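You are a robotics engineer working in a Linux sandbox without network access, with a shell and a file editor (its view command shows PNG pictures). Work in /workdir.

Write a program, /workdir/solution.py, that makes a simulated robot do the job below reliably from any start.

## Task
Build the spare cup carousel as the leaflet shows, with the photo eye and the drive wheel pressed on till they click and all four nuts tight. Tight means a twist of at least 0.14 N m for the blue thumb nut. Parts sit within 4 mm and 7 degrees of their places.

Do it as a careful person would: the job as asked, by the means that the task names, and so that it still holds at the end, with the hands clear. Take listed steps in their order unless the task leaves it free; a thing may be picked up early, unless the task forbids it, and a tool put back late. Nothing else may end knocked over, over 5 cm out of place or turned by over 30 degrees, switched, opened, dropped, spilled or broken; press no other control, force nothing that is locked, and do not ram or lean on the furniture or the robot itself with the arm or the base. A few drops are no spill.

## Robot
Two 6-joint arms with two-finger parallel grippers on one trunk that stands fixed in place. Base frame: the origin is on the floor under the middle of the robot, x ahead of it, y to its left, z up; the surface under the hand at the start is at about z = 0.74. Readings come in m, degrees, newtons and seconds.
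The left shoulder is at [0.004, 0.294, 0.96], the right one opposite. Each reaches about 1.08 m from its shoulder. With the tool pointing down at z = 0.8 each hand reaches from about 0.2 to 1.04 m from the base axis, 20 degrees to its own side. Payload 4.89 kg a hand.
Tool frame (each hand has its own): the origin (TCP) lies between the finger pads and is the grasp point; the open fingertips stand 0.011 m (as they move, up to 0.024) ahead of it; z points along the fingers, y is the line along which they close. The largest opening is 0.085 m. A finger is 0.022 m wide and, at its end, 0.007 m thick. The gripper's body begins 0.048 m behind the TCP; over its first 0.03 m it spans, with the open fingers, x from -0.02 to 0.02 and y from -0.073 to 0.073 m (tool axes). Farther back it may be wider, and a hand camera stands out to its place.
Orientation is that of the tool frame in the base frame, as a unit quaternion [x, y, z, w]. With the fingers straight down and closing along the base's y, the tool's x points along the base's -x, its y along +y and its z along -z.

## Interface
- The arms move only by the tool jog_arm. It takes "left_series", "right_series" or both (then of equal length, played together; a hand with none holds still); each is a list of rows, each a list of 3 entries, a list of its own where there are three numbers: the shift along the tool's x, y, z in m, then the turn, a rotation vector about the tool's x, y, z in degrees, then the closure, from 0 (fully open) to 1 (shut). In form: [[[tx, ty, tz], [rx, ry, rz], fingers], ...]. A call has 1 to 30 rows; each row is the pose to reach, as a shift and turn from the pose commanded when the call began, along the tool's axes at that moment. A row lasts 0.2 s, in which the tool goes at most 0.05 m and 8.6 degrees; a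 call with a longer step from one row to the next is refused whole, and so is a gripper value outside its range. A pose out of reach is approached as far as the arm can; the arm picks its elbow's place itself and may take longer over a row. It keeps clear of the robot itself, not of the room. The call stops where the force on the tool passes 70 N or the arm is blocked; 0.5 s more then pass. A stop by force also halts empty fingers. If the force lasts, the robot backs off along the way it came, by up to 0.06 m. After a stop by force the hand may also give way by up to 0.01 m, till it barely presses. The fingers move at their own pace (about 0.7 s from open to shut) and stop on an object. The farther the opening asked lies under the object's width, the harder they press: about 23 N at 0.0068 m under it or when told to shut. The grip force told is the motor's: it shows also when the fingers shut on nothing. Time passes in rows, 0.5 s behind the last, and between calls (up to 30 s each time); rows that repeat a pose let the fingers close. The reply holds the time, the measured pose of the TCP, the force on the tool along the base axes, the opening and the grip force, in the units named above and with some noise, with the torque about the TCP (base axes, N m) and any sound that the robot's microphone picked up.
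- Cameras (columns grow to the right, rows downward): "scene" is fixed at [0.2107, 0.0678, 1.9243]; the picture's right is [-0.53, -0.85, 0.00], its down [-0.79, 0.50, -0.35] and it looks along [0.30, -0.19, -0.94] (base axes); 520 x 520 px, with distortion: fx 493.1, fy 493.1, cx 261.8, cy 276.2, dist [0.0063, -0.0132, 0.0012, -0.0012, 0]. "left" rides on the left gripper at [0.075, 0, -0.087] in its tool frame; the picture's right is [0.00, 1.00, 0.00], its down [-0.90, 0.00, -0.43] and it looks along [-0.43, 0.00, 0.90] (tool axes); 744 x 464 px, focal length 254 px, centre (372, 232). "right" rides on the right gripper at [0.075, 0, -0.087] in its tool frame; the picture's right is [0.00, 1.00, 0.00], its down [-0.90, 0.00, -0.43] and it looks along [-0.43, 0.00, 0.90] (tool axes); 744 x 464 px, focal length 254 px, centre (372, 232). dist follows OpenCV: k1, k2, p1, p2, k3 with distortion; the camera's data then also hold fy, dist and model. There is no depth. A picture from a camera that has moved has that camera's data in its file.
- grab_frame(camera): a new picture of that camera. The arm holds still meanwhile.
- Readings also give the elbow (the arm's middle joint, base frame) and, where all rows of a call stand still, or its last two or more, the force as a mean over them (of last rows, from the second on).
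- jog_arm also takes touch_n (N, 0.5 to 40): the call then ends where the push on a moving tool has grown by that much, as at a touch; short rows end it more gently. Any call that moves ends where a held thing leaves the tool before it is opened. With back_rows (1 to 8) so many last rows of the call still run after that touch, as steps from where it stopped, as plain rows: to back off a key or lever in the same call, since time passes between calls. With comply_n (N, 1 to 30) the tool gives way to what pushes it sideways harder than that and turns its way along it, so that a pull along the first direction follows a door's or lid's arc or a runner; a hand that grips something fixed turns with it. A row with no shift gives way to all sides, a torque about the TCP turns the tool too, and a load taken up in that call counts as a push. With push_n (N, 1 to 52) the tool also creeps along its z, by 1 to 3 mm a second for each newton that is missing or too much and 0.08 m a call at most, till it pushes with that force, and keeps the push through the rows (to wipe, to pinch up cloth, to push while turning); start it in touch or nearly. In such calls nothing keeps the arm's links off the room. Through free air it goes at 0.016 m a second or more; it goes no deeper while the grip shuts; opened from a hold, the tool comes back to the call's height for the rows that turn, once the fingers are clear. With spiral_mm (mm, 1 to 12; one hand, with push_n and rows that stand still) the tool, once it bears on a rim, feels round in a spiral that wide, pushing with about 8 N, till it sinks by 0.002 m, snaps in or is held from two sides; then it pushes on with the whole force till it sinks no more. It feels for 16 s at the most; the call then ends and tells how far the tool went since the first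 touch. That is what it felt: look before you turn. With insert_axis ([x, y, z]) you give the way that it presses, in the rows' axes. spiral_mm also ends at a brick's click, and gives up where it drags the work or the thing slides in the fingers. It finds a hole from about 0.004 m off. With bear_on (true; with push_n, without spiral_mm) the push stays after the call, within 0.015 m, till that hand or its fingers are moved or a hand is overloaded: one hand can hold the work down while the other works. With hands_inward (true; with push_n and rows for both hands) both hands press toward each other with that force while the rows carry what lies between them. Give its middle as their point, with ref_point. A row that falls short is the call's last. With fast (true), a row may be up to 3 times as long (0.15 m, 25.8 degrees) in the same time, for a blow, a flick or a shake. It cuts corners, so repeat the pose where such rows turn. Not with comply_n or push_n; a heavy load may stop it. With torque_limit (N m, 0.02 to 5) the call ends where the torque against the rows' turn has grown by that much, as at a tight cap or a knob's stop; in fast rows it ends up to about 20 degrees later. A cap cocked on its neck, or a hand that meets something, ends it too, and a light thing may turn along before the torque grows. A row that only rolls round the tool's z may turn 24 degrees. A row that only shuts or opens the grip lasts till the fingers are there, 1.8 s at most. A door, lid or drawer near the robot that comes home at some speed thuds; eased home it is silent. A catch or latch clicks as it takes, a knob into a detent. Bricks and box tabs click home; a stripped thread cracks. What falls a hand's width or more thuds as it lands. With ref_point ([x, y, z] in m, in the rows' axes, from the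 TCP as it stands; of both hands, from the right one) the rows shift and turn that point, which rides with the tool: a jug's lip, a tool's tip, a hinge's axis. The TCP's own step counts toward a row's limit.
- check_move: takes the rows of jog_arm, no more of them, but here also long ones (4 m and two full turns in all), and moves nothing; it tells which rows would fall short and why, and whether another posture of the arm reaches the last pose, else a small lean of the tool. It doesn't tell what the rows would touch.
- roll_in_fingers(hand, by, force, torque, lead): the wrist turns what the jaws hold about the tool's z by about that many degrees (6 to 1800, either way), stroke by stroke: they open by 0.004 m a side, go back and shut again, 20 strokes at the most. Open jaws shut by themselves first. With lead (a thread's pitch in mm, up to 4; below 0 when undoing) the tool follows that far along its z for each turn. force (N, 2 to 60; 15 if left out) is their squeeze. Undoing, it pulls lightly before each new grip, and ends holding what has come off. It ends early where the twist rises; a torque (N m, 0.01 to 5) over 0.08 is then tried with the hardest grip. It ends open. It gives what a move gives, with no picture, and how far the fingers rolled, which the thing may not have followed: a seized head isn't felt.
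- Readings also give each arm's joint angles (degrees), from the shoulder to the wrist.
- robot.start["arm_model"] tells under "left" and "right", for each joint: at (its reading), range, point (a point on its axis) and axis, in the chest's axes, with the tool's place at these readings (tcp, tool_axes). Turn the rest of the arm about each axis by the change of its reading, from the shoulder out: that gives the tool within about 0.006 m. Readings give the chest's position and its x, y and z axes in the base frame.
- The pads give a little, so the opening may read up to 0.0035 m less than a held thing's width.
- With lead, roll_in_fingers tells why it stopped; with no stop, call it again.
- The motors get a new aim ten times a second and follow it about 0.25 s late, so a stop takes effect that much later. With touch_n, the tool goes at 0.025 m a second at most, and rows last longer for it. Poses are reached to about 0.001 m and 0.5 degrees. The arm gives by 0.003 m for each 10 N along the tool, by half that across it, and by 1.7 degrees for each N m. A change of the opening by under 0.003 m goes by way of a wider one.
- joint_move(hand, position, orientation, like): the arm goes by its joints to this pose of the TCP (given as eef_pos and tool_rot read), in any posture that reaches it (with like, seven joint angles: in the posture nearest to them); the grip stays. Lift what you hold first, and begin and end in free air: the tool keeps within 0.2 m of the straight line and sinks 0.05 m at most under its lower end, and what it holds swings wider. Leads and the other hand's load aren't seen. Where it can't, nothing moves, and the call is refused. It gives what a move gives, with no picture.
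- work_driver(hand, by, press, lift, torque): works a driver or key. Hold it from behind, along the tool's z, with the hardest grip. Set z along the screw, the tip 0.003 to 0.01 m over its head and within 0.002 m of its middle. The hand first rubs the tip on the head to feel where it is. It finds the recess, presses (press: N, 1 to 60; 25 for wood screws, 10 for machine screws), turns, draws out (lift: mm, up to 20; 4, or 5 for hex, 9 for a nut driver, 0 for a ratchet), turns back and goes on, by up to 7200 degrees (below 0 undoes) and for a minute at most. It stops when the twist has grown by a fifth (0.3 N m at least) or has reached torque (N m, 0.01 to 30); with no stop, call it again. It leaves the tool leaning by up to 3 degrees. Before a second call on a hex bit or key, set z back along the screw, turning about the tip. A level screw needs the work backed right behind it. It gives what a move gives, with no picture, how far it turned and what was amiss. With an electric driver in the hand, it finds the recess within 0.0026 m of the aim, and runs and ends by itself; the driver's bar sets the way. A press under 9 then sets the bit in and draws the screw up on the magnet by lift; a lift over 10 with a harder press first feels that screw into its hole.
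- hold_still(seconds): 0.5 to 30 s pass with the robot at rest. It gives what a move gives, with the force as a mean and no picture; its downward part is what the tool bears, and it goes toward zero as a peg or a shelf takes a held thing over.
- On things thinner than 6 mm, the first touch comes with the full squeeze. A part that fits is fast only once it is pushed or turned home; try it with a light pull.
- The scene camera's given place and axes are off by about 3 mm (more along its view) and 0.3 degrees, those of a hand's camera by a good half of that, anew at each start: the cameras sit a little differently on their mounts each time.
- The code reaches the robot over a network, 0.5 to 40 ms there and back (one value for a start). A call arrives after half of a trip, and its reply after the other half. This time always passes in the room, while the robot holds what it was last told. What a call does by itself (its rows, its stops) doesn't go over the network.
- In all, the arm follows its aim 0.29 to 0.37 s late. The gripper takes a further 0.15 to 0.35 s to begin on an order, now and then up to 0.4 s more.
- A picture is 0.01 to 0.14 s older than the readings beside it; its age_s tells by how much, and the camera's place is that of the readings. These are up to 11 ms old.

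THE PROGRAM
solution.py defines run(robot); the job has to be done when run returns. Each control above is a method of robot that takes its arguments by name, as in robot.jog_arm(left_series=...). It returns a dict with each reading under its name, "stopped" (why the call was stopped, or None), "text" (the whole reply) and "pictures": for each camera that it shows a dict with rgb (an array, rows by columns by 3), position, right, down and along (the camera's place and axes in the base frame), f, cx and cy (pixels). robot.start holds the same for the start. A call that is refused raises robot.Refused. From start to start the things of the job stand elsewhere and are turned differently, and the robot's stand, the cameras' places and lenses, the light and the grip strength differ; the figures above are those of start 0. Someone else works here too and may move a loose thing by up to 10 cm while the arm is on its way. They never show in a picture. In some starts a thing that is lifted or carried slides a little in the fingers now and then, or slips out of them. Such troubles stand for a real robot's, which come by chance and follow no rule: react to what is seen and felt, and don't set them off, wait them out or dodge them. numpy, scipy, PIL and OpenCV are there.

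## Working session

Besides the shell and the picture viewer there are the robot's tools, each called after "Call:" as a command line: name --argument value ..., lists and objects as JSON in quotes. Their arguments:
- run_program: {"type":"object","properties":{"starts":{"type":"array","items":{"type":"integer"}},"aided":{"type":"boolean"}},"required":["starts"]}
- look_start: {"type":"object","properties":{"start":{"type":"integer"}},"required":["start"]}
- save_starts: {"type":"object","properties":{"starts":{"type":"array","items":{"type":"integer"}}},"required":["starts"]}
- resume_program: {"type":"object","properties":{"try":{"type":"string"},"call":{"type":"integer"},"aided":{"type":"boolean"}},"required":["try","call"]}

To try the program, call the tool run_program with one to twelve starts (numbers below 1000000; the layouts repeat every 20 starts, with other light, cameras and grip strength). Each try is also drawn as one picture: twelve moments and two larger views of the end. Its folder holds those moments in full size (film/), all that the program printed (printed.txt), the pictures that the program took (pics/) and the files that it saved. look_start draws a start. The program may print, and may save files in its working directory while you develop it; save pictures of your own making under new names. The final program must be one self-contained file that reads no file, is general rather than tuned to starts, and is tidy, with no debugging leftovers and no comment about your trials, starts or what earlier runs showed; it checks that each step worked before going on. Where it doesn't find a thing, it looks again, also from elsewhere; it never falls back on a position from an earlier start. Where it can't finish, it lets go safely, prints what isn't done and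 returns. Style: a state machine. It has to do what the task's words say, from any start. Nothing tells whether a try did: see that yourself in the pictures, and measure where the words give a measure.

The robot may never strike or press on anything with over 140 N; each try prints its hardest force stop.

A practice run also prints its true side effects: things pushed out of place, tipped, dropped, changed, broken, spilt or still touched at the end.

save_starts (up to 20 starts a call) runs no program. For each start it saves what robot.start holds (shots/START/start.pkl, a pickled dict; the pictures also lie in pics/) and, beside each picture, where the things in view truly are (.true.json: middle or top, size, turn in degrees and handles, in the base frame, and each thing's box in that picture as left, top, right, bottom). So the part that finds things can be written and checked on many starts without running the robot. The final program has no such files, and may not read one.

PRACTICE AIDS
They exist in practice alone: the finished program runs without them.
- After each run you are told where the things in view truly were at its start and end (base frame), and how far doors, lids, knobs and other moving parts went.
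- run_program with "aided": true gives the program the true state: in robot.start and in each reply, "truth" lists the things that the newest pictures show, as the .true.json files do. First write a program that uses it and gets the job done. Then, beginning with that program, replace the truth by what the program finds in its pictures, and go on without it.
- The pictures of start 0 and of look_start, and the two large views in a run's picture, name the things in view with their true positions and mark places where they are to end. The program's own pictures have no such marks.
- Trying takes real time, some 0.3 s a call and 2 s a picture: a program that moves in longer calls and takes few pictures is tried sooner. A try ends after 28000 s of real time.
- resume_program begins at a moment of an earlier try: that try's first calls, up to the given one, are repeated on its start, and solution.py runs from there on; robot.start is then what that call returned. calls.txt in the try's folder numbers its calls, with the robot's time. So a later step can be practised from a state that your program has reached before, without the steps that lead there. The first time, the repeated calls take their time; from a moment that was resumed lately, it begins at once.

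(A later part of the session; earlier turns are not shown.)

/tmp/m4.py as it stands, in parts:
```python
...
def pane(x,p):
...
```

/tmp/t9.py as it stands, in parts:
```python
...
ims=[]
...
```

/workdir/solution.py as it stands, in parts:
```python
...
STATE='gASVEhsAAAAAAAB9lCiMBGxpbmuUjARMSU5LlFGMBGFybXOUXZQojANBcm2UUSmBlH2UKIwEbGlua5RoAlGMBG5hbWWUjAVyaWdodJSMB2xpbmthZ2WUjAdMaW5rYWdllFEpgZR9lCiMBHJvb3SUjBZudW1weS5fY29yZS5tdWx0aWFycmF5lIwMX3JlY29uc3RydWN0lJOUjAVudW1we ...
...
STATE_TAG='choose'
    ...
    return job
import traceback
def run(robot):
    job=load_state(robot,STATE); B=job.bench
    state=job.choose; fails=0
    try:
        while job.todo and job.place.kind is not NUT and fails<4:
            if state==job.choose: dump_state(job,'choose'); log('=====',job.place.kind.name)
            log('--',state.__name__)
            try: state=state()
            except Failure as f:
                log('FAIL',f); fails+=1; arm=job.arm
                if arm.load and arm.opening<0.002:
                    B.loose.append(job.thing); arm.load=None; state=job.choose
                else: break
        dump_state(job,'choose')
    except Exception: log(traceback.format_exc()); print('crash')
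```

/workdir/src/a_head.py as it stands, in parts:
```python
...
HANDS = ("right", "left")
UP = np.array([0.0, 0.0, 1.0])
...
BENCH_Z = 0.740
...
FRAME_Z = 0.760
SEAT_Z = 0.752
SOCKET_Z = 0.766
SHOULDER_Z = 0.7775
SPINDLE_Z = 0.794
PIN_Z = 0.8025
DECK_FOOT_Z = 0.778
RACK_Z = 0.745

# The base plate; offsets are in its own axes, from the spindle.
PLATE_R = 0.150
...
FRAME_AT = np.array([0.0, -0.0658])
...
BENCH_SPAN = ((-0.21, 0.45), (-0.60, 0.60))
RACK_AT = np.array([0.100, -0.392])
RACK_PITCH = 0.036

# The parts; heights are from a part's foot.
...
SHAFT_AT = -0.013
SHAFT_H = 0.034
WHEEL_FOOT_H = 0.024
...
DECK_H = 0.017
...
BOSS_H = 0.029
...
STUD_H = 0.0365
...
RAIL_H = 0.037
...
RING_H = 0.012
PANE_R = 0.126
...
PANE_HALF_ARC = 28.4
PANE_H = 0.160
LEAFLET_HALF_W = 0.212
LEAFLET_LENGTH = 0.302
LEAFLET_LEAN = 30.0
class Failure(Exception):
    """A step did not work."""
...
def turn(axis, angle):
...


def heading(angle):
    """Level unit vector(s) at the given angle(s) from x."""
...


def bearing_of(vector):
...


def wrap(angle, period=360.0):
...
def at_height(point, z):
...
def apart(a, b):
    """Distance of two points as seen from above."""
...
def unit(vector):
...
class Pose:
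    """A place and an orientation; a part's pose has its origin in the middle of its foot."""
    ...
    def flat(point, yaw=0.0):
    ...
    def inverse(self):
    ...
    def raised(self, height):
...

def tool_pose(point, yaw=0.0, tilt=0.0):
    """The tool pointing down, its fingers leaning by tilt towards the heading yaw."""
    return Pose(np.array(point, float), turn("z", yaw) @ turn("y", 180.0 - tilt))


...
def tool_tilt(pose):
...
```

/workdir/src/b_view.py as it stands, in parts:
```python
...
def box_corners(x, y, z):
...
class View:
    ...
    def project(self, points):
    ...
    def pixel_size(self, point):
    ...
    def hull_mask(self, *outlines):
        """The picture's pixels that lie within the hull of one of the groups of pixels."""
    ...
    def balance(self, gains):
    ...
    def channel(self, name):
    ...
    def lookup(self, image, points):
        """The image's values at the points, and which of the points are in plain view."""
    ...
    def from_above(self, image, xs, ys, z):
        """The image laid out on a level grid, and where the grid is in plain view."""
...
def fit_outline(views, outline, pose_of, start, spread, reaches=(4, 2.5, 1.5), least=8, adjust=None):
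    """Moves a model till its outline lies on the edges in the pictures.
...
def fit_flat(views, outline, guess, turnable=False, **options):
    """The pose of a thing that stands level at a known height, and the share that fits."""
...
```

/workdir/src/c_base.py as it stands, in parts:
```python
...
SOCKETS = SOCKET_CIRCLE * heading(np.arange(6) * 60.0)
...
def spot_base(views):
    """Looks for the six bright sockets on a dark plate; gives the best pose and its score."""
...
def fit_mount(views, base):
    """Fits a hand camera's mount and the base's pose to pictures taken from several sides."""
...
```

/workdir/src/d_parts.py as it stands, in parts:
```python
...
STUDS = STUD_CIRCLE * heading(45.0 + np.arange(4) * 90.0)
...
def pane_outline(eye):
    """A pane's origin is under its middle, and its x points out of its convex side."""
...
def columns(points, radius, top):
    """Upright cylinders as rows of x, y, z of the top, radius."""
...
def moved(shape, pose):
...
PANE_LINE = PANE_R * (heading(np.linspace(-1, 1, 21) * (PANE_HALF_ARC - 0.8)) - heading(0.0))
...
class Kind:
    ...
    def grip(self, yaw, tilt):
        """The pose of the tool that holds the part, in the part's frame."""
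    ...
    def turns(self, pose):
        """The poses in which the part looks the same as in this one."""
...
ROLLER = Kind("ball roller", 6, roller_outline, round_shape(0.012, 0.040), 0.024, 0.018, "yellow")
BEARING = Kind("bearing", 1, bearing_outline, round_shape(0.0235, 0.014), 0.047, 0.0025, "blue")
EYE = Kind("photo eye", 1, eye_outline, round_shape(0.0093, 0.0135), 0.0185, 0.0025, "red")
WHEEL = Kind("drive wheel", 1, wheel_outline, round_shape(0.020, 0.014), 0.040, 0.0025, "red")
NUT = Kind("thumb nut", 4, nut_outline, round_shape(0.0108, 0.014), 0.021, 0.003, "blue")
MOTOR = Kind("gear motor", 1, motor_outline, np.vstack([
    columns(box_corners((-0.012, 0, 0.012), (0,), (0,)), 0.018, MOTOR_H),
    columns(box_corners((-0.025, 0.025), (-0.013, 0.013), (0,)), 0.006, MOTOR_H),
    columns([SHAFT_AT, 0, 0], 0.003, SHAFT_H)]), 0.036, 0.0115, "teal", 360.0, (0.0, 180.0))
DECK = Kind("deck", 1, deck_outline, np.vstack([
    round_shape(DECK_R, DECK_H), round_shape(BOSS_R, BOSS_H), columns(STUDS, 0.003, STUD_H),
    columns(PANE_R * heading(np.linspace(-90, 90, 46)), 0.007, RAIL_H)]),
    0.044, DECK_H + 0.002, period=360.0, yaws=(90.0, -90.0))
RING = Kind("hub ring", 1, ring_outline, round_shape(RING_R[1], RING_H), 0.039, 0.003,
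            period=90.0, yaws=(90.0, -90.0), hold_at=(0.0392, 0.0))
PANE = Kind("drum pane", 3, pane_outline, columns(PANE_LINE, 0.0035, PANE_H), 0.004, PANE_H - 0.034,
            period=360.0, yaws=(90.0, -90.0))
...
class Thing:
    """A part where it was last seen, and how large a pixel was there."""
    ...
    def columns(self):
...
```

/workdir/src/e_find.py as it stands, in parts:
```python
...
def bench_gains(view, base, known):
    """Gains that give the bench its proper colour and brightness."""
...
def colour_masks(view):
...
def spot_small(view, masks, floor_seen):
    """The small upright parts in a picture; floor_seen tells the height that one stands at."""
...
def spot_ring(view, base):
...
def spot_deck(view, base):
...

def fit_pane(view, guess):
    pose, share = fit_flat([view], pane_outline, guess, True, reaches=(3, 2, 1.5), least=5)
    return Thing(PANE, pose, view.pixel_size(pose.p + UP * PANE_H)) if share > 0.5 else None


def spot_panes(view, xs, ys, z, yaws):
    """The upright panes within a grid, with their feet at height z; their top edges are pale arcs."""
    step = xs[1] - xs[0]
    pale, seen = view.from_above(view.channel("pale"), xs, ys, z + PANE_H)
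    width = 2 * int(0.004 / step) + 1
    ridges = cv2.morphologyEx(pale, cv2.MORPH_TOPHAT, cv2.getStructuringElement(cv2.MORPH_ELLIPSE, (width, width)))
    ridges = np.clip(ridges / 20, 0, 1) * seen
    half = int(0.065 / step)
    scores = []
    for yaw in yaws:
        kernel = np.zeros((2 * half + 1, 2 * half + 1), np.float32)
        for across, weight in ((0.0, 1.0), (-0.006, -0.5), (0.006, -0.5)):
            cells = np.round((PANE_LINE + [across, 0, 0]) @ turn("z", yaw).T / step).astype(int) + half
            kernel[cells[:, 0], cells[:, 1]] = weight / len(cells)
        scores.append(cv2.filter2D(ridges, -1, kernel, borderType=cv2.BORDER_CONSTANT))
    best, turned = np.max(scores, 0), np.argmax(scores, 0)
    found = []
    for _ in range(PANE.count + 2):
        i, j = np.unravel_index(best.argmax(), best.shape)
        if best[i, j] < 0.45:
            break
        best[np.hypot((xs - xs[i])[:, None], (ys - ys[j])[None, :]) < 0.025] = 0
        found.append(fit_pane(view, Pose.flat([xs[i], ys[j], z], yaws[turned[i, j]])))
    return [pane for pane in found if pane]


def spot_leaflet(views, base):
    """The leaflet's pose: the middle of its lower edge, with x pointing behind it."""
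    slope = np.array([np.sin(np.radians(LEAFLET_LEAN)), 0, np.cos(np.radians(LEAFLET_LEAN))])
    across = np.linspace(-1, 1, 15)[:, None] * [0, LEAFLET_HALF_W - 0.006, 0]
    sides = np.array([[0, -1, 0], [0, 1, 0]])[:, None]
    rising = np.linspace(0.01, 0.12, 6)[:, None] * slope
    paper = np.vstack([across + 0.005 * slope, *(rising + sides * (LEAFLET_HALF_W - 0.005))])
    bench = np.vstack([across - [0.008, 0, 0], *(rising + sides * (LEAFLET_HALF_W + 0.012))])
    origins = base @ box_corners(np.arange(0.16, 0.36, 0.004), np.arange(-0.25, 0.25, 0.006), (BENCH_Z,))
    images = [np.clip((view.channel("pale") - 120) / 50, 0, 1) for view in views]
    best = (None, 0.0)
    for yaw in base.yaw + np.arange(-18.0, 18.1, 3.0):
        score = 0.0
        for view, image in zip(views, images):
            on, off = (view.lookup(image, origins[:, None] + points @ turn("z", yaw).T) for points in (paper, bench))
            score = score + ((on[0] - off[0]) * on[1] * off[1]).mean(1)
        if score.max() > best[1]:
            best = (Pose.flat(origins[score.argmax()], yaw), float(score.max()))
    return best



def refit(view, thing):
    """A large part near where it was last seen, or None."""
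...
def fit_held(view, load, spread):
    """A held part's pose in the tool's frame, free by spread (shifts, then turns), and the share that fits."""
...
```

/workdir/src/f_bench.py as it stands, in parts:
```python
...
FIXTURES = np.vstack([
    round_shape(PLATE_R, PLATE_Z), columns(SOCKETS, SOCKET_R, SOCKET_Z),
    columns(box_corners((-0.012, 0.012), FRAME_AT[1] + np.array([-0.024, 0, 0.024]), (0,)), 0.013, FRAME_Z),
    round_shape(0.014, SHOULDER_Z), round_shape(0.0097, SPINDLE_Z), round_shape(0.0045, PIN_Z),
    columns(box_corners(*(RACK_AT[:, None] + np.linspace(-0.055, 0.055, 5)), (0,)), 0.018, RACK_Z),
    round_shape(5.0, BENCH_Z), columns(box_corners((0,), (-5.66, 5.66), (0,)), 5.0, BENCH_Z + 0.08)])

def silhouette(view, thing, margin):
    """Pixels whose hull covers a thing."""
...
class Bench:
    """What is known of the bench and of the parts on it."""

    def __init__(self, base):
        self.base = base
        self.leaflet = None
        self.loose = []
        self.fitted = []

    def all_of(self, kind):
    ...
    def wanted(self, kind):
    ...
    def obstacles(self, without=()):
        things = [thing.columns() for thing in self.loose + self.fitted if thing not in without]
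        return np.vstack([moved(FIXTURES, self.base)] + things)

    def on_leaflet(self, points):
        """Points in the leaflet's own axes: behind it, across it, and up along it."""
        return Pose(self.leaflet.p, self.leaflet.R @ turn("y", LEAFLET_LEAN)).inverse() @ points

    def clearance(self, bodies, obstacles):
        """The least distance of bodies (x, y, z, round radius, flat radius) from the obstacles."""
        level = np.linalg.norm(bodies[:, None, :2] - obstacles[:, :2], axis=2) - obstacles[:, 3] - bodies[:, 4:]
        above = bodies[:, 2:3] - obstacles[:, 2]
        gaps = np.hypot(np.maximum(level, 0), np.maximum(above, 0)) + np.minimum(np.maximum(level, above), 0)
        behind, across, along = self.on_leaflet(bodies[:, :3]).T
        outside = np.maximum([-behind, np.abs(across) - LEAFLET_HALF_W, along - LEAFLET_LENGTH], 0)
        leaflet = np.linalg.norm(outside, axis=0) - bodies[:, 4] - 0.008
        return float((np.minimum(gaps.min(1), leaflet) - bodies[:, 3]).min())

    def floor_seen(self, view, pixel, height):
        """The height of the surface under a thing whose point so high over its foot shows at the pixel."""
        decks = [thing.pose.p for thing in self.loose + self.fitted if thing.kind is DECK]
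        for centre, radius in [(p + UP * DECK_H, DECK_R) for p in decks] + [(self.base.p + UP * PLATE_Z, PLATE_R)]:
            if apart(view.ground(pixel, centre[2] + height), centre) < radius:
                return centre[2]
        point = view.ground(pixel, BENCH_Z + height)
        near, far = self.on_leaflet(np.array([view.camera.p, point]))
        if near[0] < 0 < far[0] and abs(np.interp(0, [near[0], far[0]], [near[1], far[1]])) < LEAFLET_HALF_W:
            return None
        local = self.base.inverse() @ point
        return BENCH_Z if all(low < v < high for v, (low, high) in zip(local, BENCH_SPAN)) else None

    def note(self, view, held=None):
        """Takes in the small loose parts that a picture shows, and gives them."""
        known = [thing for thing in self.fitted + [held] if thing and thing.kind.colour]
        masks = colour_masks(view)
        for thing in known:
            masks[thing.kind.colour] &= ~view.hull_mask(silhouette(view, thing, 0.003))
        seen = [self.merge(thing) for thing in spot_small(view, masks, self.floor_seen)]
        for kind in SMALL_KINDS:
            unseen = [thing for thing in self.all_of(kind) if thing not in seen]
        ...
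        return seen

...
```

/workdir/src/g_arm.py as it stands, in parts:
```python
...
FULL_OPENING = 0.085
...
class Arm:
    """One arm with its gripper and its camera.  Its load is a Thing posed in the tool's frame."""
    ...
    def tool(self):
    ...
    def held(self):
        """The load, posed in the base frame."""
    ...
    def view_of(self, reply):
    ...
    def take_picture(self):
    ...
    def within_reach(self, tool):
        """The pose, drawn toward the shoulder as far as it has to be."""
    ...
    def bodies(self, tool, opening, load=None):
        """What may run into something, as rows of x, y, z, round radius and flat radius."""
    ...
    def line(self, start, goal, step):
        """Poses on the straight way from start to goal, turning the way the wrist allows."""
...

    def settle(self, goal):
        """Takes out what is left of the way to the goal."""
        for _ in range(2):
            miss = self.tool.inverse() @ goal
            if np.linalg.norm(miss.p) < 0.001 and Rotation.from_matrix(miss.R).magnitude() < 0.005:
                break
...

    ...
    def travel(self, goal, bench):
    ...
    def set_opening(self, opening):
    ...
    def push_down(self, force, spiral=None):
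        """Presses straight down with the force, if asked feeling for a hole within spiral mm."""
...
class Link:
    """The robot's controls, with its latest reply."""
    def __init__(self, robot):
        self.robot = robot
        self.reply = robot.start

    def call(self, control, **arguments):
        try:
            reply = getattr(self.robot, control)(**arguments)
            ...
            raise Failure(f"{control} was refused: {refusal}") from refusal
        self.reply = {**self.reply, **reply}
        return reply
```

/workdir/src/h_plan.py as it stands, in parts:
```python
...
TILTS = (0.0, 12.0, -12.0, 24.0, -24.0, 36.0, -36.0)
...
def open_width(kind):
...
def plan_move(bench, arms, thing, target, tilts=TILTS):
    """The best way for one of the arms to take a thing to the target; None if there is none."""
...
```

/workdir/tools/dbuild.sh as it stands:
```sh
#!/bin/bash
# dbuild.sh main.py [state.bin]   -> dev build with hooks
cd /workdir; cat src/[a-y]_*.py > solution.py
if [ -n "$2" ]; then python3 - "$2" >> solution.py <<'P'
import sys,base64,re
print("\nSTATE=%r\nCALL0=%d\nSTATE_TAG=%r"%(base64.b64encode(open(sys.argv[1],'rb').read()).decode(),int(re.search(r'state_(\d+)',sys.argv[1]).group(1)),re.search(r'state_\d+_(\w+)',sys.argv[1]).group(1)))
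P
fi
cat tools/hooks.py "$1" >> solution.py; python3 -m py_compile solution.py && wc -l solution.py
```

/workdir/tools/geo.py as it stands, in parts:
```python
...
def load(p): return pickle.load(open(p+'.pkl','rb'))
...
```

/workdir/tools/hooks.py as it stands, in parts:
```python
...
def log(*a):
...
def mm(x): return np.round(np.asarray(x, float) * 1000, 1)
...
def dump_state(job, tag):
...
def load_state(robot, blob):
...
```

View /workdir/view/a.png

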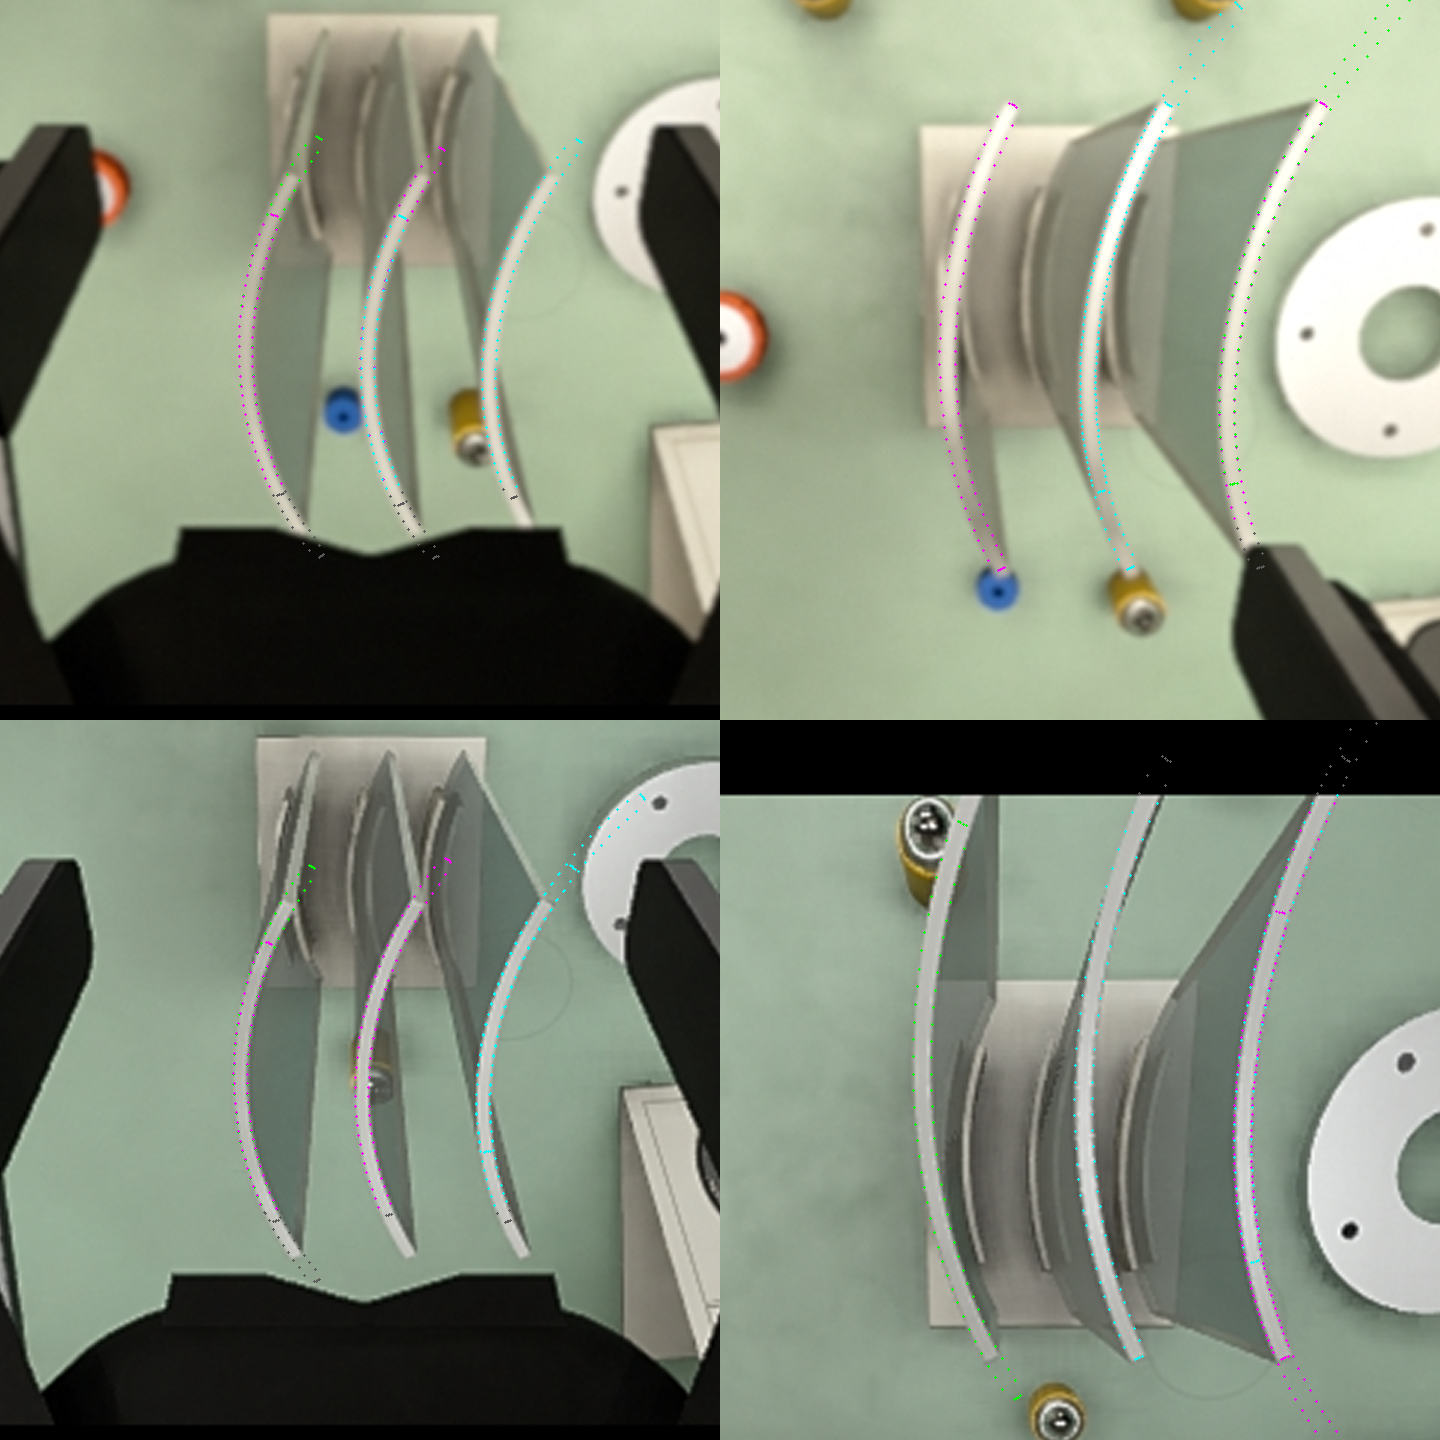

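```bash
cd /workdir; python3 - <<'E'
s=open('src/e_find.py').read()
a=s.index('def fit_pane'); b=s.index('def spot_panes')
s=s[:a]+'''def pane_axis(pose):
    return pose @ [-PANE_R, 0.0, 0.0]


def fit_pane(view, guess):
    """Lays an arc on a pane's top edge and slides it along till it covers the edge from end to end."""
    pose, _ = fit_flat([view], lambda eye: pane_outline(eye)[:2], guess, True, reaches=(4, 2), least=5)
    axis, angles = pane_axis(pose), pose.yaw + np.arange(-60.0, 60.1, 0.5)
    (top, seen), (inside, _), (outside, _) = (
        view.lookup(view.channel("pale"), axis + (PANE_R + across) * heading(angles) + UP * PANE_H)
        for across in (0, -0.0045, 0.0045))
    edge = (np.clip((top - (inside + outside) / 2) / 20, 0, 1) - 0.5) * seen
    cover = np.convolve(edge, np.ones(int(4 * PANE_HALF_ARC) + 1), "same")
    yaw = angles[cover.argmax()]
    pose, share = fit_flat([view], pane_outline, Pose.flat(axis + PANE_R * heading(yaw), yaw), True,
                           reaches=(3, 2, 1.5), least=5)
    return Thing(PANE, pose, view.pixel_size(pose.p + UP * PANE_H)) if share > 0.6 else None


'''+s[b:]
s=s.replace('''def spot_panes(view, xs, ys, z, yaws):
    """The upright panes within a grid, with their feet at height z; their top edges are pale arcs."""
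    step = xs[1] - xs[0]
    pale, seen = view.from_above(view.channel("pale"), xs, ys, z + PANE_H)
    width = 2 * int(0.004 / step) + 1
    ridges = cv2.morphologyEx(pale, cv2.MORPH_TOPHAT, cv2.getStructuringElement(cv2.MORPH_ELLIPSE, (width, width)))
''','''def spot_panes(view, base, blank):
    """The panes that stand on the bench, by their pale top edges; the blank pixels are left out."""
    step, yaws = 0.0015, np.arange(0.0, 360.0, 6.0)
    xs, ys = (centre + np.arange(low, high, step) for centre, (low, high) in zip(base.p, BENCH_SPAN))
    pale, seen = view.from_above(view.channel("pale") * ~blank, xs, ys, RACK_Z + PANE_H)
    ridges = cv2.morphologyEx(pale, cv2.MORPH_TOPHAT, cv2.getStructuringElement(cv2.MORPH_ELLIPSE, (5, 5)))
''')
s=s.replace('''    for _ in range(PANE.count + 2):
''','''    for _ in range(4 * PANE.count):
''')
s=s.replace('''        found.append(fit_pane(view, Pose.flat([xs[i], ys[j], z], yaws[turned[i, j]])))
    return [pane for pane in found if pane]
''','''        pane = fit_pane(view, Pose.flat([xs[i], ys[j], RACK_Z], yaws[turned[i, j]]))
        if pane and all(apart(pane_axis(pane.pose), pane_axis(other.pose)) > 0.015 for other in found):
            found.append(pane)
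    return found
''')
open('src/e_find.py','w').write(s)
E
sed -i 's/P=spot_panes(v,.*$/P=spot_panes(v,base,np.zeros_like(v.free))/' /tmp/t9.py; sed -i '/mont(ims/d' /tmp/t9.py; python3 /tmp/t9.py
```

```text
runs/007_start19/right_s0 1.5 [([98.7, -398.7], -90.7), ([98.8, -362.6], -90.6), ([93.3, -434.7], -93.2)]
runs/007_start19/right_s1 1.4 [([98.6, -362.1], -90.4), ([98.7, -398.3], -90.4), ([98.8, -434.5], -90.5)]
runs/008_start7/v012 1.5 [([95.6, -399.7], -93.1), ([98.0, -436.0], -92.1), ([101.6, -363.7], -90.3), ([95.7, -162.9], -157.5)]
runs/008_start7/v014 1.4 [([102.4, -400.1], -89.4), ([102.4, -436.3], -89.3)]
runs/008_start7/v003 1.3 []
runs/008_start7/v018 1.5 [([112.6, 82.6], -44.5), ([119.8, 74.9], 101.3)]
```

```bash
cd /workdir; python3 - <<'E'
s=open('src/f_bench.py').read()
s=s.replace('''    columns(box_corners(*(RACK_AT[:, None] + np.linspace(-0.055, 0.055, 5)), (0,)), 0.018, RACK_Z),
''','')
a=s.index('    def note(self'); 
s=s[:a]+'''    def spot_large(self, view, kind):
        if kind is PANE:
            sheet = box_corners((0,), (-LEAFLET_HALF_W - 0.01, LEAFLET_HALF_W + 0.01), (-0.01, LEAFLET_LENGTH + 0.01))
            blanks = [view.project(self.leaflet @ sheet)] + [silhouette(view, thing, 0.01) for thing in self.fitted]
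            return spot_panes(view, self.base, view.hull_mask(*blanks))
        thing = spot_deck(view, self.base) if kind is DECK else spot_ring(view, self.base)
        return [thing] if thing else []

    def note(self, view, held=None, large=()):
        """Takes in the loose parts that a picture shows, all small ones and the large ones asked for."""
        masks = colour_masks(view)
        for thing in self.fitted + [held]:
            if thing and thing.kind.colour:
                masks[thing.kind.colour] &= ~view.hull_mask(silhouette(view, thing, 0.003))
        sightings = spot_small(view, masks, self.floor_seen)
        for kind in large:
            sightings += self.spot_large(view, kind)
        seen = [self.merge(sighting) for sighting in sightings]
        for kind in {thing.kind for thing in seen}:
            fresh = [thing for thing in seen if thing.kind is kind]
            unseen = [thing for thing in self.all_of(kind) if thing not in seen]
            unseen.sort(key=lambda old: (not view.lookup(view.free, old.pose.p)[1],
                                         min(apart(old.pose.p, new.pose.p) for new in fresh)))
            surplus = len(self.all_of(kind)) - self.wanted(kind) + (held is not None and held.kind is kind)
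            for thing in unseen[:max(surplus, 0)]:
                self.loose.remove(thing)
        return seen

    def merge(self, sighting):
        """Puts a sighting on the map and gives the map's entry for it."""
        kind = sighting.kind
        for thing in self.all_of(kind):
            distance = apart(thing.pose.p, sighting.pose.p)
            if distance < 0.018 or kind.count == 1:
                if sighting.blur < 1.3 * thing.blur or distance > 8 * sighting.blur:
                    thing.pose, thing.blur = sighting.pose, sighting.blur
                return thing
        self.loose.append(sighting)
        return sighting

    def free_spots(self, thing):
        """Spots on the bench with room for a thing and the fingers, those near the base first."""
        margin = thing.kind.radius + 0.03
        xs, ys = (np.arange(low + margin, high - margin, 0.025) for low, high in BENCH_SPAN)
        obstacles = self.obstacles(without=[thing])
        obstacles = obstacles[obstacles[:, 2] > BENCH_Z]
        spots = [spot for spot in self.base @ box_corners(xs, ys, (BENCH_Z,))
                 if self.clearance(np.array([[*spot, 0.0, margin]]), obstacles) > 0]
        return sorted(spots, key=lambda spot: 2 * apart(spot, self.base.p) + apart(spot, thing.pose.p))
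'''
s=s.replace('''        """Points in the leaflet's own axes: behind it, across it, and up along it."""
        return Pose(self.leaflet.p, self.leaflet.R @ turn("y", LEAFLET_LEAN)).inverse() @ points

''','''XX''').replace('''    def on_leaflet(self, points):
XX''','')
s=s.replace("self.on_leaflet(bodies[:, :3]).T","(self.leaflet.inverse() @ bodies[:, :3]).T").replace("self.on_leaflet(np.array([view.camera.p, point]))","self.leaflet.inverse() @ np.array([view.camera.p, point])")
s=s.replace('''    def __init__(self, base):
        self.base = base
        self.leaflet = None
''','''    def __init__(self, base, leaflet):
        self.base = base
        self.leaflet = leaflet
        self.rack = np.zeros((0, 4))
''')
s=s.replace("[moved(FIXTURES, self.base)] + things","[moved(FIXTURES, self.base), self.rack] + things")
open('src/f_bench.py','w').write(s)

s=open('src/e_find.py').read()
s=s.replace('''"""The leaflet's pose: the middle of its lower edge, with x pointing behind it."""''','''"""The leaflet's pose (the middle of its lower edge, x behind it, z up along it) and its score."""''')
s=s.replace("best = (Pose.flat(origins[score.argmax()], yaw), float(score.max()))","best = (Pose(origins[score.argmax()], turn(\"z\", yaw) @ turn(\"y\", LEAFLET_LEAN)), float(score.max()))")
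open('src/e_find.py','w').write(s)

s=open('src/a_head.py').read()
s=s.replace("RACK_AT = np.array([0.100, -0.392])\nRACK_PITCH = 0.036\n","").replace("RACK_Z = 0.745\n","RACK_Z = 0.745\nRACK_WALL_Z = 0.762\n")
open('src/a_head.py','w').write(s)

s=open('src/g_arm.py').read()
s=s.replace('''        self.reply = robot.start

''','''        self.reply = robot.start
        self.clicked = False

''').replace('''        self.reply = {**self.reply, **reply}
''','''        self.reply = {**self.reply, **reply}
        heard = [line for line in reply["text"].splitlines() if line.startswith("heard")]
        self.clicked |= any("snap" in line or "click" in line for line in heard)
''')
open('src/g_arm.py','w').write(s)
E
cat > src/j_job.py <<'E'


# ---------------------------------------------------------------- the job

@dataclass(eq=False)
class Place:
    """Where a part goes, in the frame of the base or of the deck.

    entry is how far above that it first meets its mate, and push the force that takes it home.
    The fingers can follow it down to short above its seat.
    """
    kind: Kind
    pose: Pose
    entry: float = 0.0
    push: float = 0.0
    on_deck: bool = False
    short: float = 0.0


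MOTOR_SEAT = Pose.flat([*FRAME_AT, SEAT_Z], -90.0)
PLACES = (
    [Place(ROLLER, Pose.flat(socket + UP * SEAT_Z), SOCKET_Z - SEAT_Z, 10) for socket in SOCKETS]
    + [Place(BEARING, Pose.flat(UP * SHOULDER_Z), PIN_Z - SHOULDER_Z, 12),
       Place(EYE, Pose.flat(UP * SPINDLE_Z), PIN_Z - SPINDLE_Z, 20),
       Place(MOTOR, MOTOR_SEAT, FRAME_Z - SEAT_Z, 12),
       Place(WHEEL, Pose.flat(MOTOR_SEAT @ [SHAFT_AT, 0, WHEEL_FOOT_H]), SHAFT_H - WHEEL_FOOT_H, 20),
       Place(DECK, Pose.flat(UP * DECK_FOOT_Z), SPINDLE_Z + EYE.height - DECK_FOOT_Z, 15),
       Place(RING, Pose.flat(UP * DECK_H), STUD_H - DECK_H, 10, True, BOSS_H - DECK_H - RING.gap)]
    + [Place(NUT, Pose.flat(stud + UP * (DECK_H + RING_H)), STUD_H - DECK_H - RING_H, 8, True) for stud in STUDS]
    + [Place(PANE, Pose.flat(PANE_R * heading(angle) + UP * DECK_H, angle), RAIL_H - DECK_H, 10, True)
       for angle in (60.0, 0.0, -60.0)])

# Where the hands look over the bench from, as offsets from the spindle.
SURVEY = {"right": ((0.0, -0.40), (0.17, -0.42)), "left": ((0.0, 0.33),)}
SEARCH = box_corners((-0.10, 0.08, 0.26), (-0.50, -0.32, -0.14, 0.14, 0.32, 0.50), (0.0,))
MOST_MISHAPS = 12


class Job:
    """The state machine.  Each state is a method that does one thing and gives the next state."""

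    def __init__(self, robot):
        self.link = Link(robot)
        self.arms = [Arm(self.link, name) for name in HANDS]
        self.arm = self.arms[0]
        self.bench = None
        self.todo = list(PLACES)
        self.thing = None
        self.move = None
        self.goal = None
        self.lookouts = []
        self.mishaps = 0
        self.tries = 0

    def run(self, state):
        while state:
            try:
                state = state()
            except Failure as failure:
                print(f"Mishap: {failure}")
                self.mishaps += 1
                state = self.recover if self.mishaps <= MOST_MISHAPS and self.bench else self.give_up

    # ------------------------------------------------------------ helpers

    @property
    def place(self):
        return self.todo[0]

    @property
    def deck(self):
        return next(thing for thing in self.bench.fitted if thing.kind is DECK)

    def seat(self, place):
        """The pose in which a part ends at the place, as the working arm measures it."""
        return (self.deck.pose if place.on_deck else self.arm.base) @ place.pose

    def use(self, arm):
        """Gives the bench to one arm; the other one gets out of its way."""
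        for other in self.arms:
            if other is not arm and np.linalg.norm(other.tool.p - other.park.p) > 0.02:
                other.travel(other.park, self.bench)
        self.arm = arm

    def look(self, large=()):
        """Takes a picture with the working hand; gives it and the loose parts seen in it."""
        view = self.arm.take_picture()
        view.balance(bench_gains(view, self.bench.base, self.arm.gains))
        self.arm.gains = view.gains
        return view, self.bench.note(view, self.arm.held, large)

    def look_down_at(self, point, large):
        arm = self.arm
        arm.closure = 0.0
        yaw = bearing_of(point - arm.linkage.root)
        arm.travel(arm.within_reach(tool_pose(point, yaw, -10.0)), self.bench)
        return self.look(large)

    def plan(self, thing, goal):
        arms = sorted(self.arms, key=lambda arm: arm is not self.arm)
        target = self.seat(goal).raised(1.3 * goal.short)
        return plan_move(self.bench, arms, thing, target, TILTS[:1] if goal.on_deck and goal.kind is NUT else TILTS)

    def plan_stopover(self, thing):
        """A place to set a thing down at, from which it can be taken to its seat, and the move there."""
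        kind = thing.kind
        if kind is PANE:
            stops = self.todo[1:]
        else:
            stops = [Place(kind, self.arm.base.inverse() @ Pose.flat(spot, yaw))
                     for spot in self.bench.free_spots(thing)[:15] for yaw in np.arange(0.0, kind.period or 1.0, 90.0)]
        for stop in stops:
            move = self.plan(Thing(kind, self.seat(stop)), self.place) and self.plan(thing, stop)
            if move:
                return move, stop
        return None, None

    # ------------------------------------------------------------ getting to know the bench

    def locate(self):
        views = [arm.view_of(self.link.reply) for arm in self.arms]
        base, score = spot_base(views)
        base, share = fit_flat(views, base_outline, base, True, least=15)
        for arm, view in zip(self.arms, views):
            arm.gains = bench_gains(view, base, bench_gains(view, base, None))
            view.balance(arm.gains)
        self.bench = Bench(base, spot_leaflet(views, base)[0])
        for view in views:
            self.bench.note(view)
        return self.survey

    def survey(self):
        for arm in self.arms[::-1]:
            self.use(arm)
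            for offset in SURVEY[arm.name]:
                self.look_down_at(self.bench.base @ [*offset, 1.0], (DECK, RING, PANE))
            self.calibrate()
        self.bench.base = self.arm.base
        walls = [moved(columns(PANE_LINE, 0.02, RACK_WALL_Z - RACK_Z), pane.pose) for pane in self.bench.all_of(PANE)]
        self.bench.rack = np.vstack([self.bench.rack] + walls)
        return self.choose

    def calibrate(self):
        arm, base, views = self.arm, self.bench.base, []
        outward = unit(at_height(base.p - arm.linkage.root, 0.0))
        for yaw, z in ((-100.0, 0.90), (0.0, 0.96), (100.0, 0.90)):
            pose = tool_pose(at_height(base.p - 0.02 * outward, z), bearing_of(outward) + yaw)
            arm.travel(arm.within_reach(pose), self.bench)
            views.append(arm.take_picture())
        arm.mount, arm.base, share = fit_mount(views, base)
        log('cal', arm.name, share, mm(arm.mount), mm(arm.base.p), arm.base.yaw)
        for view in views:
            view.balance(bench_gains(view, base, arm.gains))
            self.bench.note(view)

    def search(self):
        """Looks over the bench, one spot at a time."""
        kind = self.place.kind
        if not self.lookouts:
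            near = self.thing.pose.p if self.thing and self.thing.kind is kind else self.arm.tool.p
            self.lookouts = sorted(self.bench.base @ (SEARCH + UP * 0.95), key=lambda spot: apart(spot, near))
        spot = self.lookouts.pop(0)
        self.use(min(self.arms, key=lambda arm: apart(arm.linkage.root, spot) - 0.1 * (arm is self.arm)))
        self.look_down_at(spot, () if kind.colour else (kind,))
        if not self.lookouts and not self.bench.all_of(kind):
            raise Failure(f"no {kind.name} is to be seen")
        return self.choose

    # ------------------------------------------------------------ fetching a part

    def choose(self):
        if not self.todo:
            return self.finish
        things = self.bench.all_of(self.place.kind)
        if not things:
            return self.search
        self.lookouts, self.tries = [], 0
        options = [(self.plan(thing, self.place), thing) for thing in things]
        options = sorted((option for option in options if option[0]), key=lambda option: option[0].cost)
        if options:
            (self.move, self.thing), self.goal = options[0], self.place
            return self.approach
        for self.thing in things:
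            self.move, self.goal = self.plan_stopover(self.thing)
            if self.move:
                return self.approach
        raise Failure(f"no hand can get at the {self.place.kind.name}")

    def approach(self):
        """Goes over the part and looks at it; plans anew if it isn't where it was thought to be."""
        thing, kind, arm = self.thing, self.thing.kind, self.move.arm
        self.use(arm)
        arm.set_opening(open_width(kind))
        hover = (self.move.source @ self.move.grip).raised(kind.hover)
        arm.travel(hover, self.bench)
        view, seen = self.look()
        if not kind.colour:
            sighting = refit(view, thing)
            if sighting:
                thing.pose, thing.blur = sighting.pose, sighting.blur
            seen = [thing] if sighting else self.bench.note(view, large=(kind,))
        if thing not in seen:
            if thing in self.bench.loose:
                self.bench.loose.remove(thing)
            raise Failure(f"the {kind.name} isn't where it was")
        self.move = self.plan(thing, self.goal)
        if not self.move:
            return self.choose
        again = (self.move.source @ self.move.grip).raised(kind.hover)
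        if self.move.arm is arm and apart(again.p, hover.p) < 0.012 and angle_between(again, hover) < 20:
            return self.grasp
        return self.approach

    def grasp(self):
        arm, thing, kind = self.arm, self.thing, self.thing.kind
        goal = self.move.source @ self.move.grip
        over = goal.raised(kind.height - kind.gap + 0.005)
        arm.move(over, 0.01)
        arm.settle(over, 0.002)
        if arm.move(goal, 0.005, touch_n=5) and arm.tool.p[2] > goal.p[2] + 0.002:
            raise Failure(f"the fingers met something at the {kind.name}")
        arm.settle(goal, 0.0012)
        pose = arm.tool.inverse() @ self.move.source
        pose.p[1] = self.move.grip.inverse().p[1]
        arm.set_opening(0.0)
        if abs(arm.opening - kind.width) > 0.003:
            raise Failure(f"the fingers didn't close on the {kind.name}")
        self.bench.loose.remove(thing)
        arm.load = Thing(kind, pose)
        return self.carry

    # ------------------------------------------------------------ putting it in

    def target(self):
        """The seat of the part in the hand, turned as it was planned."""
        return min(self.goal.kind.turns(self.seat(self.goal)), key=lambda pose: angle_between(pose, self.move.target))

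    def carry(self):
        arm = self.arm
        arm.travel((self.target() @ arm.load.pose.inverse()).raised(self.goal.entry + 0.008), self.bench)
        return self.aim if self.goal.entry else self.insert

    def aim(self):
        """Measures the held part and its seat in one picture."""
        arm, kind = self.arm, self.goal.kind
        view, _ = self.look()
        pose, share = fit_held(view, arm.load, [0.003, 0.002, 0.00003, 0.02, 0.02, 1.0 if kind.period else 0.02])
        free, free_share = fit_held(view, arm.load, [0.004, 0.002, 0.004, 0.5, 3.0, 1.0 if kind.period else 0.02])
        log('held', mm(pose.p - arm.load.pose.p), share, 'free', mm(free.p - arm.load.pose.p), Rotation.from_matrix(free.R @ arm.load.pose.R.T).as_rotvec(degrees=True).round(1), free_share)
        if share > 0.5:
            arm.load.pose = pose
        if kind is not PANE:
            view.free &= ~view.hull_mask(silhouette(view, arm.held, 0.001))
        if self.goal.on_deck:
            pose, share = fit_flat([view], deck_outline, self.deck.pose, True, least=6)
            log('deck', mm(pose.p - self.deck.pose.p), pose.yaw, share)
            if share > 0.5:
                self.deck.pose = pose
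        elif kind is not DECK:
            pose, share = fit_flat([view], base_outline, arm.base, True, least=12)
            log('base', mm(pose.p - arm.base.p), pose.yaw - arm.base.yaw, share)
        return self.insert

    def above_seat(self):
        return self.arm.held.pose.p[2] - self.target().p[2] - self.goal.short

    def insert(self):
        arm, goal = self.arm, self.goal
        end = (self.target() @ arm.load.pose.inverse()).raised(goal.short)
        self.link.clicked = False
        arm.settle(end.raised(goal.entry - goal.short + 0.003), 0.001)
        arm.move(end.raised(-0.003), 0.003, touch_n=4)
        log('touch', mm(arm.held.pose.p - self.target().p))
        if goal.kind is NUT and goal.on_deck:
            return self.screw
        if goal.push and self.above_seat() > 0.002:
            arm.push_down(goal.push, 3 + 2 * self.tries)
            log('pushed', mm(arm.held.pose.p - self.target().p))
        if goal.push and self.above_seat() > 0.003:
            self.tries += 1
            if self.tries > 2:
                raise Failure(f"the {goal.kind.name} doesn't go in")
            arm.move(end.raised(goal.entry - goal.short + 0.008), 0.005)
            return self.aim
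        return self.press if goal.kind in (EYE, WHEEL) and goal.push else self.release

    def press(self):
        self.arm.push_down(self.goal.push)
        log('clicked', self.link.clicked, mm(self.above_seat()))
        return self.release

    def screw(self):
        return self.release

    def release(self):
        arm, kind = self.arm, self.goal.kind
        arm.set_opening(open_width(kind))
        arm.load = None
        self.thing = Thing(kind, self.target(), 1.0)
        (self.bench.fitted if self.goal is self.place else self.bench.loose).append(self.thing)
        arm.move(arm.tool.raised(kind.hover), 0.01)
        return self.check if self.goal is self.place else self.choose

    def check(self):
        view, _ = self.look()
        thing = self.thing
        pose, share = fit_flat([view], thing.kind.outline, thing.pose, thing.kind.period > 0, least=5)
        log('check', mm(pose.p - thing.pose.p), wrap(pose.yaw - thing.pose.yaw), share)
        if thing.kind is DECK:
            thing.pose = pose
        self.todo.pop(0)
        return self.choose

    # ------------------------------------------------------------ ending and mishaps

    def recover(self):
        arm = self.arm
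        if arm.load and abs(arm.opening - arm.load.kind.width) < 0.003:
            return self.give_up
        if arm.load:
            self.bench.loose.append(self.thing)
            self.thing.blur = 1.0
        arm.load = None
        arm.set_opening(open_width(self.place.kind))
        arm.move(arm.tool.raised(0.03), 0.01)
        self.look()
        return self.choose

    def finish(self):
        for arm in self.arms:
            arm.travel(arm.park, self.bench)
        return None

    def give_up(self):
        print("Not done:", ", ".join(place.kind.name for place in self.todo))
        return None
E
cat > src/z_run.py <<'E'


def run(robot):
    job = Job(robot)
    job.run(job.locate)
E
python3 - <<'E'
s=open('/workdir/src/g_arm.py').read()
s=s.replace("def settle(self, goal):","def settle(self, goal, tolerance):").replace("np.linalg.norm(miss.p) < 0.001 and Rotation.from_matrix(miss.R).magnitude() < 0.005","np.linalg.norm(miss.p) < tolerance and angle_between(self.tool, goal) < 0.4")
s=s.replace('''            miss = self.tool.inverse() @ goal
            if np.linalg.norm(miss.p)''','''            if np.linalg.norm(goal.p - self.tool.p)''')
open('/workdir/src/g_arm.py','w').write(s)
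s=open('/workdir/src/a_head.py').read()
s=s.replace('''def tool_pose(point''','''def angle_between(a, b):
    return float(np.degrees(Rotation.from_matrix(a.R.T @ b.R).magnitude()))


def tool_pose(point''')
open('/workdir/src/a_head.py','w').write(s)
s=open('/workdir/tools/hooks.py').read()
s+='''
import traceback
def drive(job, state, stop=lambda job, state: False):
    """Job.run with logging."""
    depth = [None]
    for name in [n for n, f in vars(Job).items() if callable(f) and not n.startswith('_') and f.__code__.co_argcount == 1 and n not in ('target', 'above_seat', 'calibrate')]:
        def wrapped(self, _f=getattr(Job, name), _n=name):
            if _n in ('choose', 'screw', 'recover', 'finish'): dump_state(self, _n)
            log('--', _n, self.todo[0].kind.name if self.todo else '', len(PLACES) - len(self.todo))
            if stop(self, _n): return None
            try: r = _f(self)
            except Failure as f: log('FAIL', str(f)[:200]); raise
            if _n == 'choose' and r and r.__name__ == 'approach':
                m = self.move; log('plan', m.arm.name, 'tilt', round(tool_tilt(m.grip)), 'cost', round(m.cost, 2), 'from', mm(m.source.p), 'lean', round(m.source.lean), 'FINAL' if self.goal is self.place else 'STOPOVER ' + str(mm(m.target.p)))
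            if _n == 'survey':
                for t in self.bench.loose: log('    ', t.kind.name, mm(t.pose.p), round(t.pose.yaw), mm(t.blur))
            return r
        wrapped.__name__ = name; setattr(Job, name, wrapped)
    try: job.run(getattr(job, state))
    except Exception: log(traceback.format_exc()); print('CRASH', traceback.format_exc()[-300:])
def begin(robot):
    return (load_state(robot, STATE), STATE_TAG) if 'STATE' in globals() else (Job(robot), 'locate')
'''
open('/workdir/tools/hooks.py','w').write(s)
E
cat > /tmp/m3.py <<'E'
def screw(self):
    arm=self.arm; k=len(PLACES)-len(self.todo)-12; seat=self.target()
    def h():
        v=arm.take_picture(); v.balance(arm.gains)
        f=fit_outline([v],nut_outline,lambda x:Pose.flat(seat.p+[x[0],x[1],x[2]]),[0,0,0.004],[0.0002,0.0002,0.01],reaches=(6,3,1.5),least=5)
        log('nut height',mm(f.values),f.share)
    h()
    arm.push_down(8,3); log('pushed', mm(arm.held.pose.p - seat.p)); h()
    for i in range(8):
        r=self.link.call('roll_in_fingers',hand=arm.name,by=[360,720,1800,1800][k],force=15,torque=[0.2,0.2,0.2,0.25][k],lead=[1.0,1.0,1.25,1.5][k])
        if i==0 and k==0: log(r['text'], list(r))
        log('tool', mm(arm.held.pose.p - seat.p)); arm.closure=1-arm.opening/FULL_OPENING; h()
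        if r['stopped'] or 'twist' in r['text']: break
    return self.release
Job.screw=screw
def run(robot):
    job,state=begin(robot); drive(job,state)
E
tools/dbuild.sh /tmp/m3.py
```

```text
1639 solution.py
```

Call:
run_program --starts '[8]'

```text
start 8: the program ran to its end; ended at 182 s after 72 calls; force stops 0; side effects: spare roller0 is still touched; picture: runs/011_start8/film.png
truly, at the start (base frame, m): yellow ball roller middle [0.422, -0.334, 0.76], turned -144.0 degrees; yellow ball roller middle [0.501, -0.389, 0.76], turned -55.0 degrees; yellow ball roller middle [0.615, -0.508, 0.76], turned 0.0 degrees; yellow ball roller middle [0.443, -0.436, 0.76], turned 123.0 degrees; yellow ball roller middle [0.557, -0.567, 0.76], turned 133.0 degrees; yellow ball roller middle [0.553, -0.43, 0.76], turned 164.0 degrees; ball bearing middle [0.507, -0.196, 0.747], turned -79.0 degrees; green gear motor middle [0.573, -0.303, 0.757], turned 177.0 degrees; carousel deck middle [0.663, 0.365, 0.758], turned -80.0 degrees; hub ring middle [0.702, -0.257, 0.746], turned 40.0 degrees; curved drum pane middle [0.695, -0.382, 0.825], turned 0.0 degrees; curved drum pane middle [0.695, -0.418, 0.825], turned 0.0 degrees; curved drum pane middle [0.695, -0.454, 0.825], turned 0.0 degrees; red photo eye middle [0.451, -0.215, 0.747], turned -30.0 degrees; orange drive wheel middle [0.702, -0.575, 0.747], turned 153.0 degrees; blue thumb nut middle [0.51, -0.3, 0.747], turned -119.0 degrees
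truly, at the end (base frame, m): yellow ball roller middle [0.71, -0.033, 0.786], turned -105.0 degrees; carousel deck middle [0.663, 0.365, 0.758], turned -80.0 degrees; hub ring middle [0.702, -0.257, 0.746], turned 40.0 degrees; curved drum pane middle [0.695, -0.382, 0.825], turned 0.0 degrees; curved drum pane middle [0.695, -0.418, 0.825], turned 0.0 degrees; curved drum pane middle [0.695, -0.454, 0.825], turned 0.0 degrees; orange drive wheel middle [0.702, -0.575, 0.747], turned 153.0 degrees; blue thumb nut middle [0.819, 0.14, 0.747], turned -2.0 degrees; blue thumb nut middle [0.784, -0.046, 0.747], turned 66.0 degrees; carousel leaflet middle [0.926, -0.117, 0.873], turned -94.0 degrees
Mishap: the right arm was stopped on its way: stopped in row 24 (right hand): the held thing left the tool; the commanded pose is now the measured one
Mishap: the ball roller isn't where it was
Mishap: the right arm was stopped on its way: stopped in row 13 (right hand): the held thing left the tool; the commanded pose is now the measured one
Mishap: the ball roller doesn't go in
Not done: ball roller, ball roller, ball roller, ball roller, ball roller, ball roller, bearing, photo eye, gear motor, drive wheel, deck, hub ring, thumb nut, thumb nut, thumb nut, thumb nut, drum pane, drum pane, drum pane
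```

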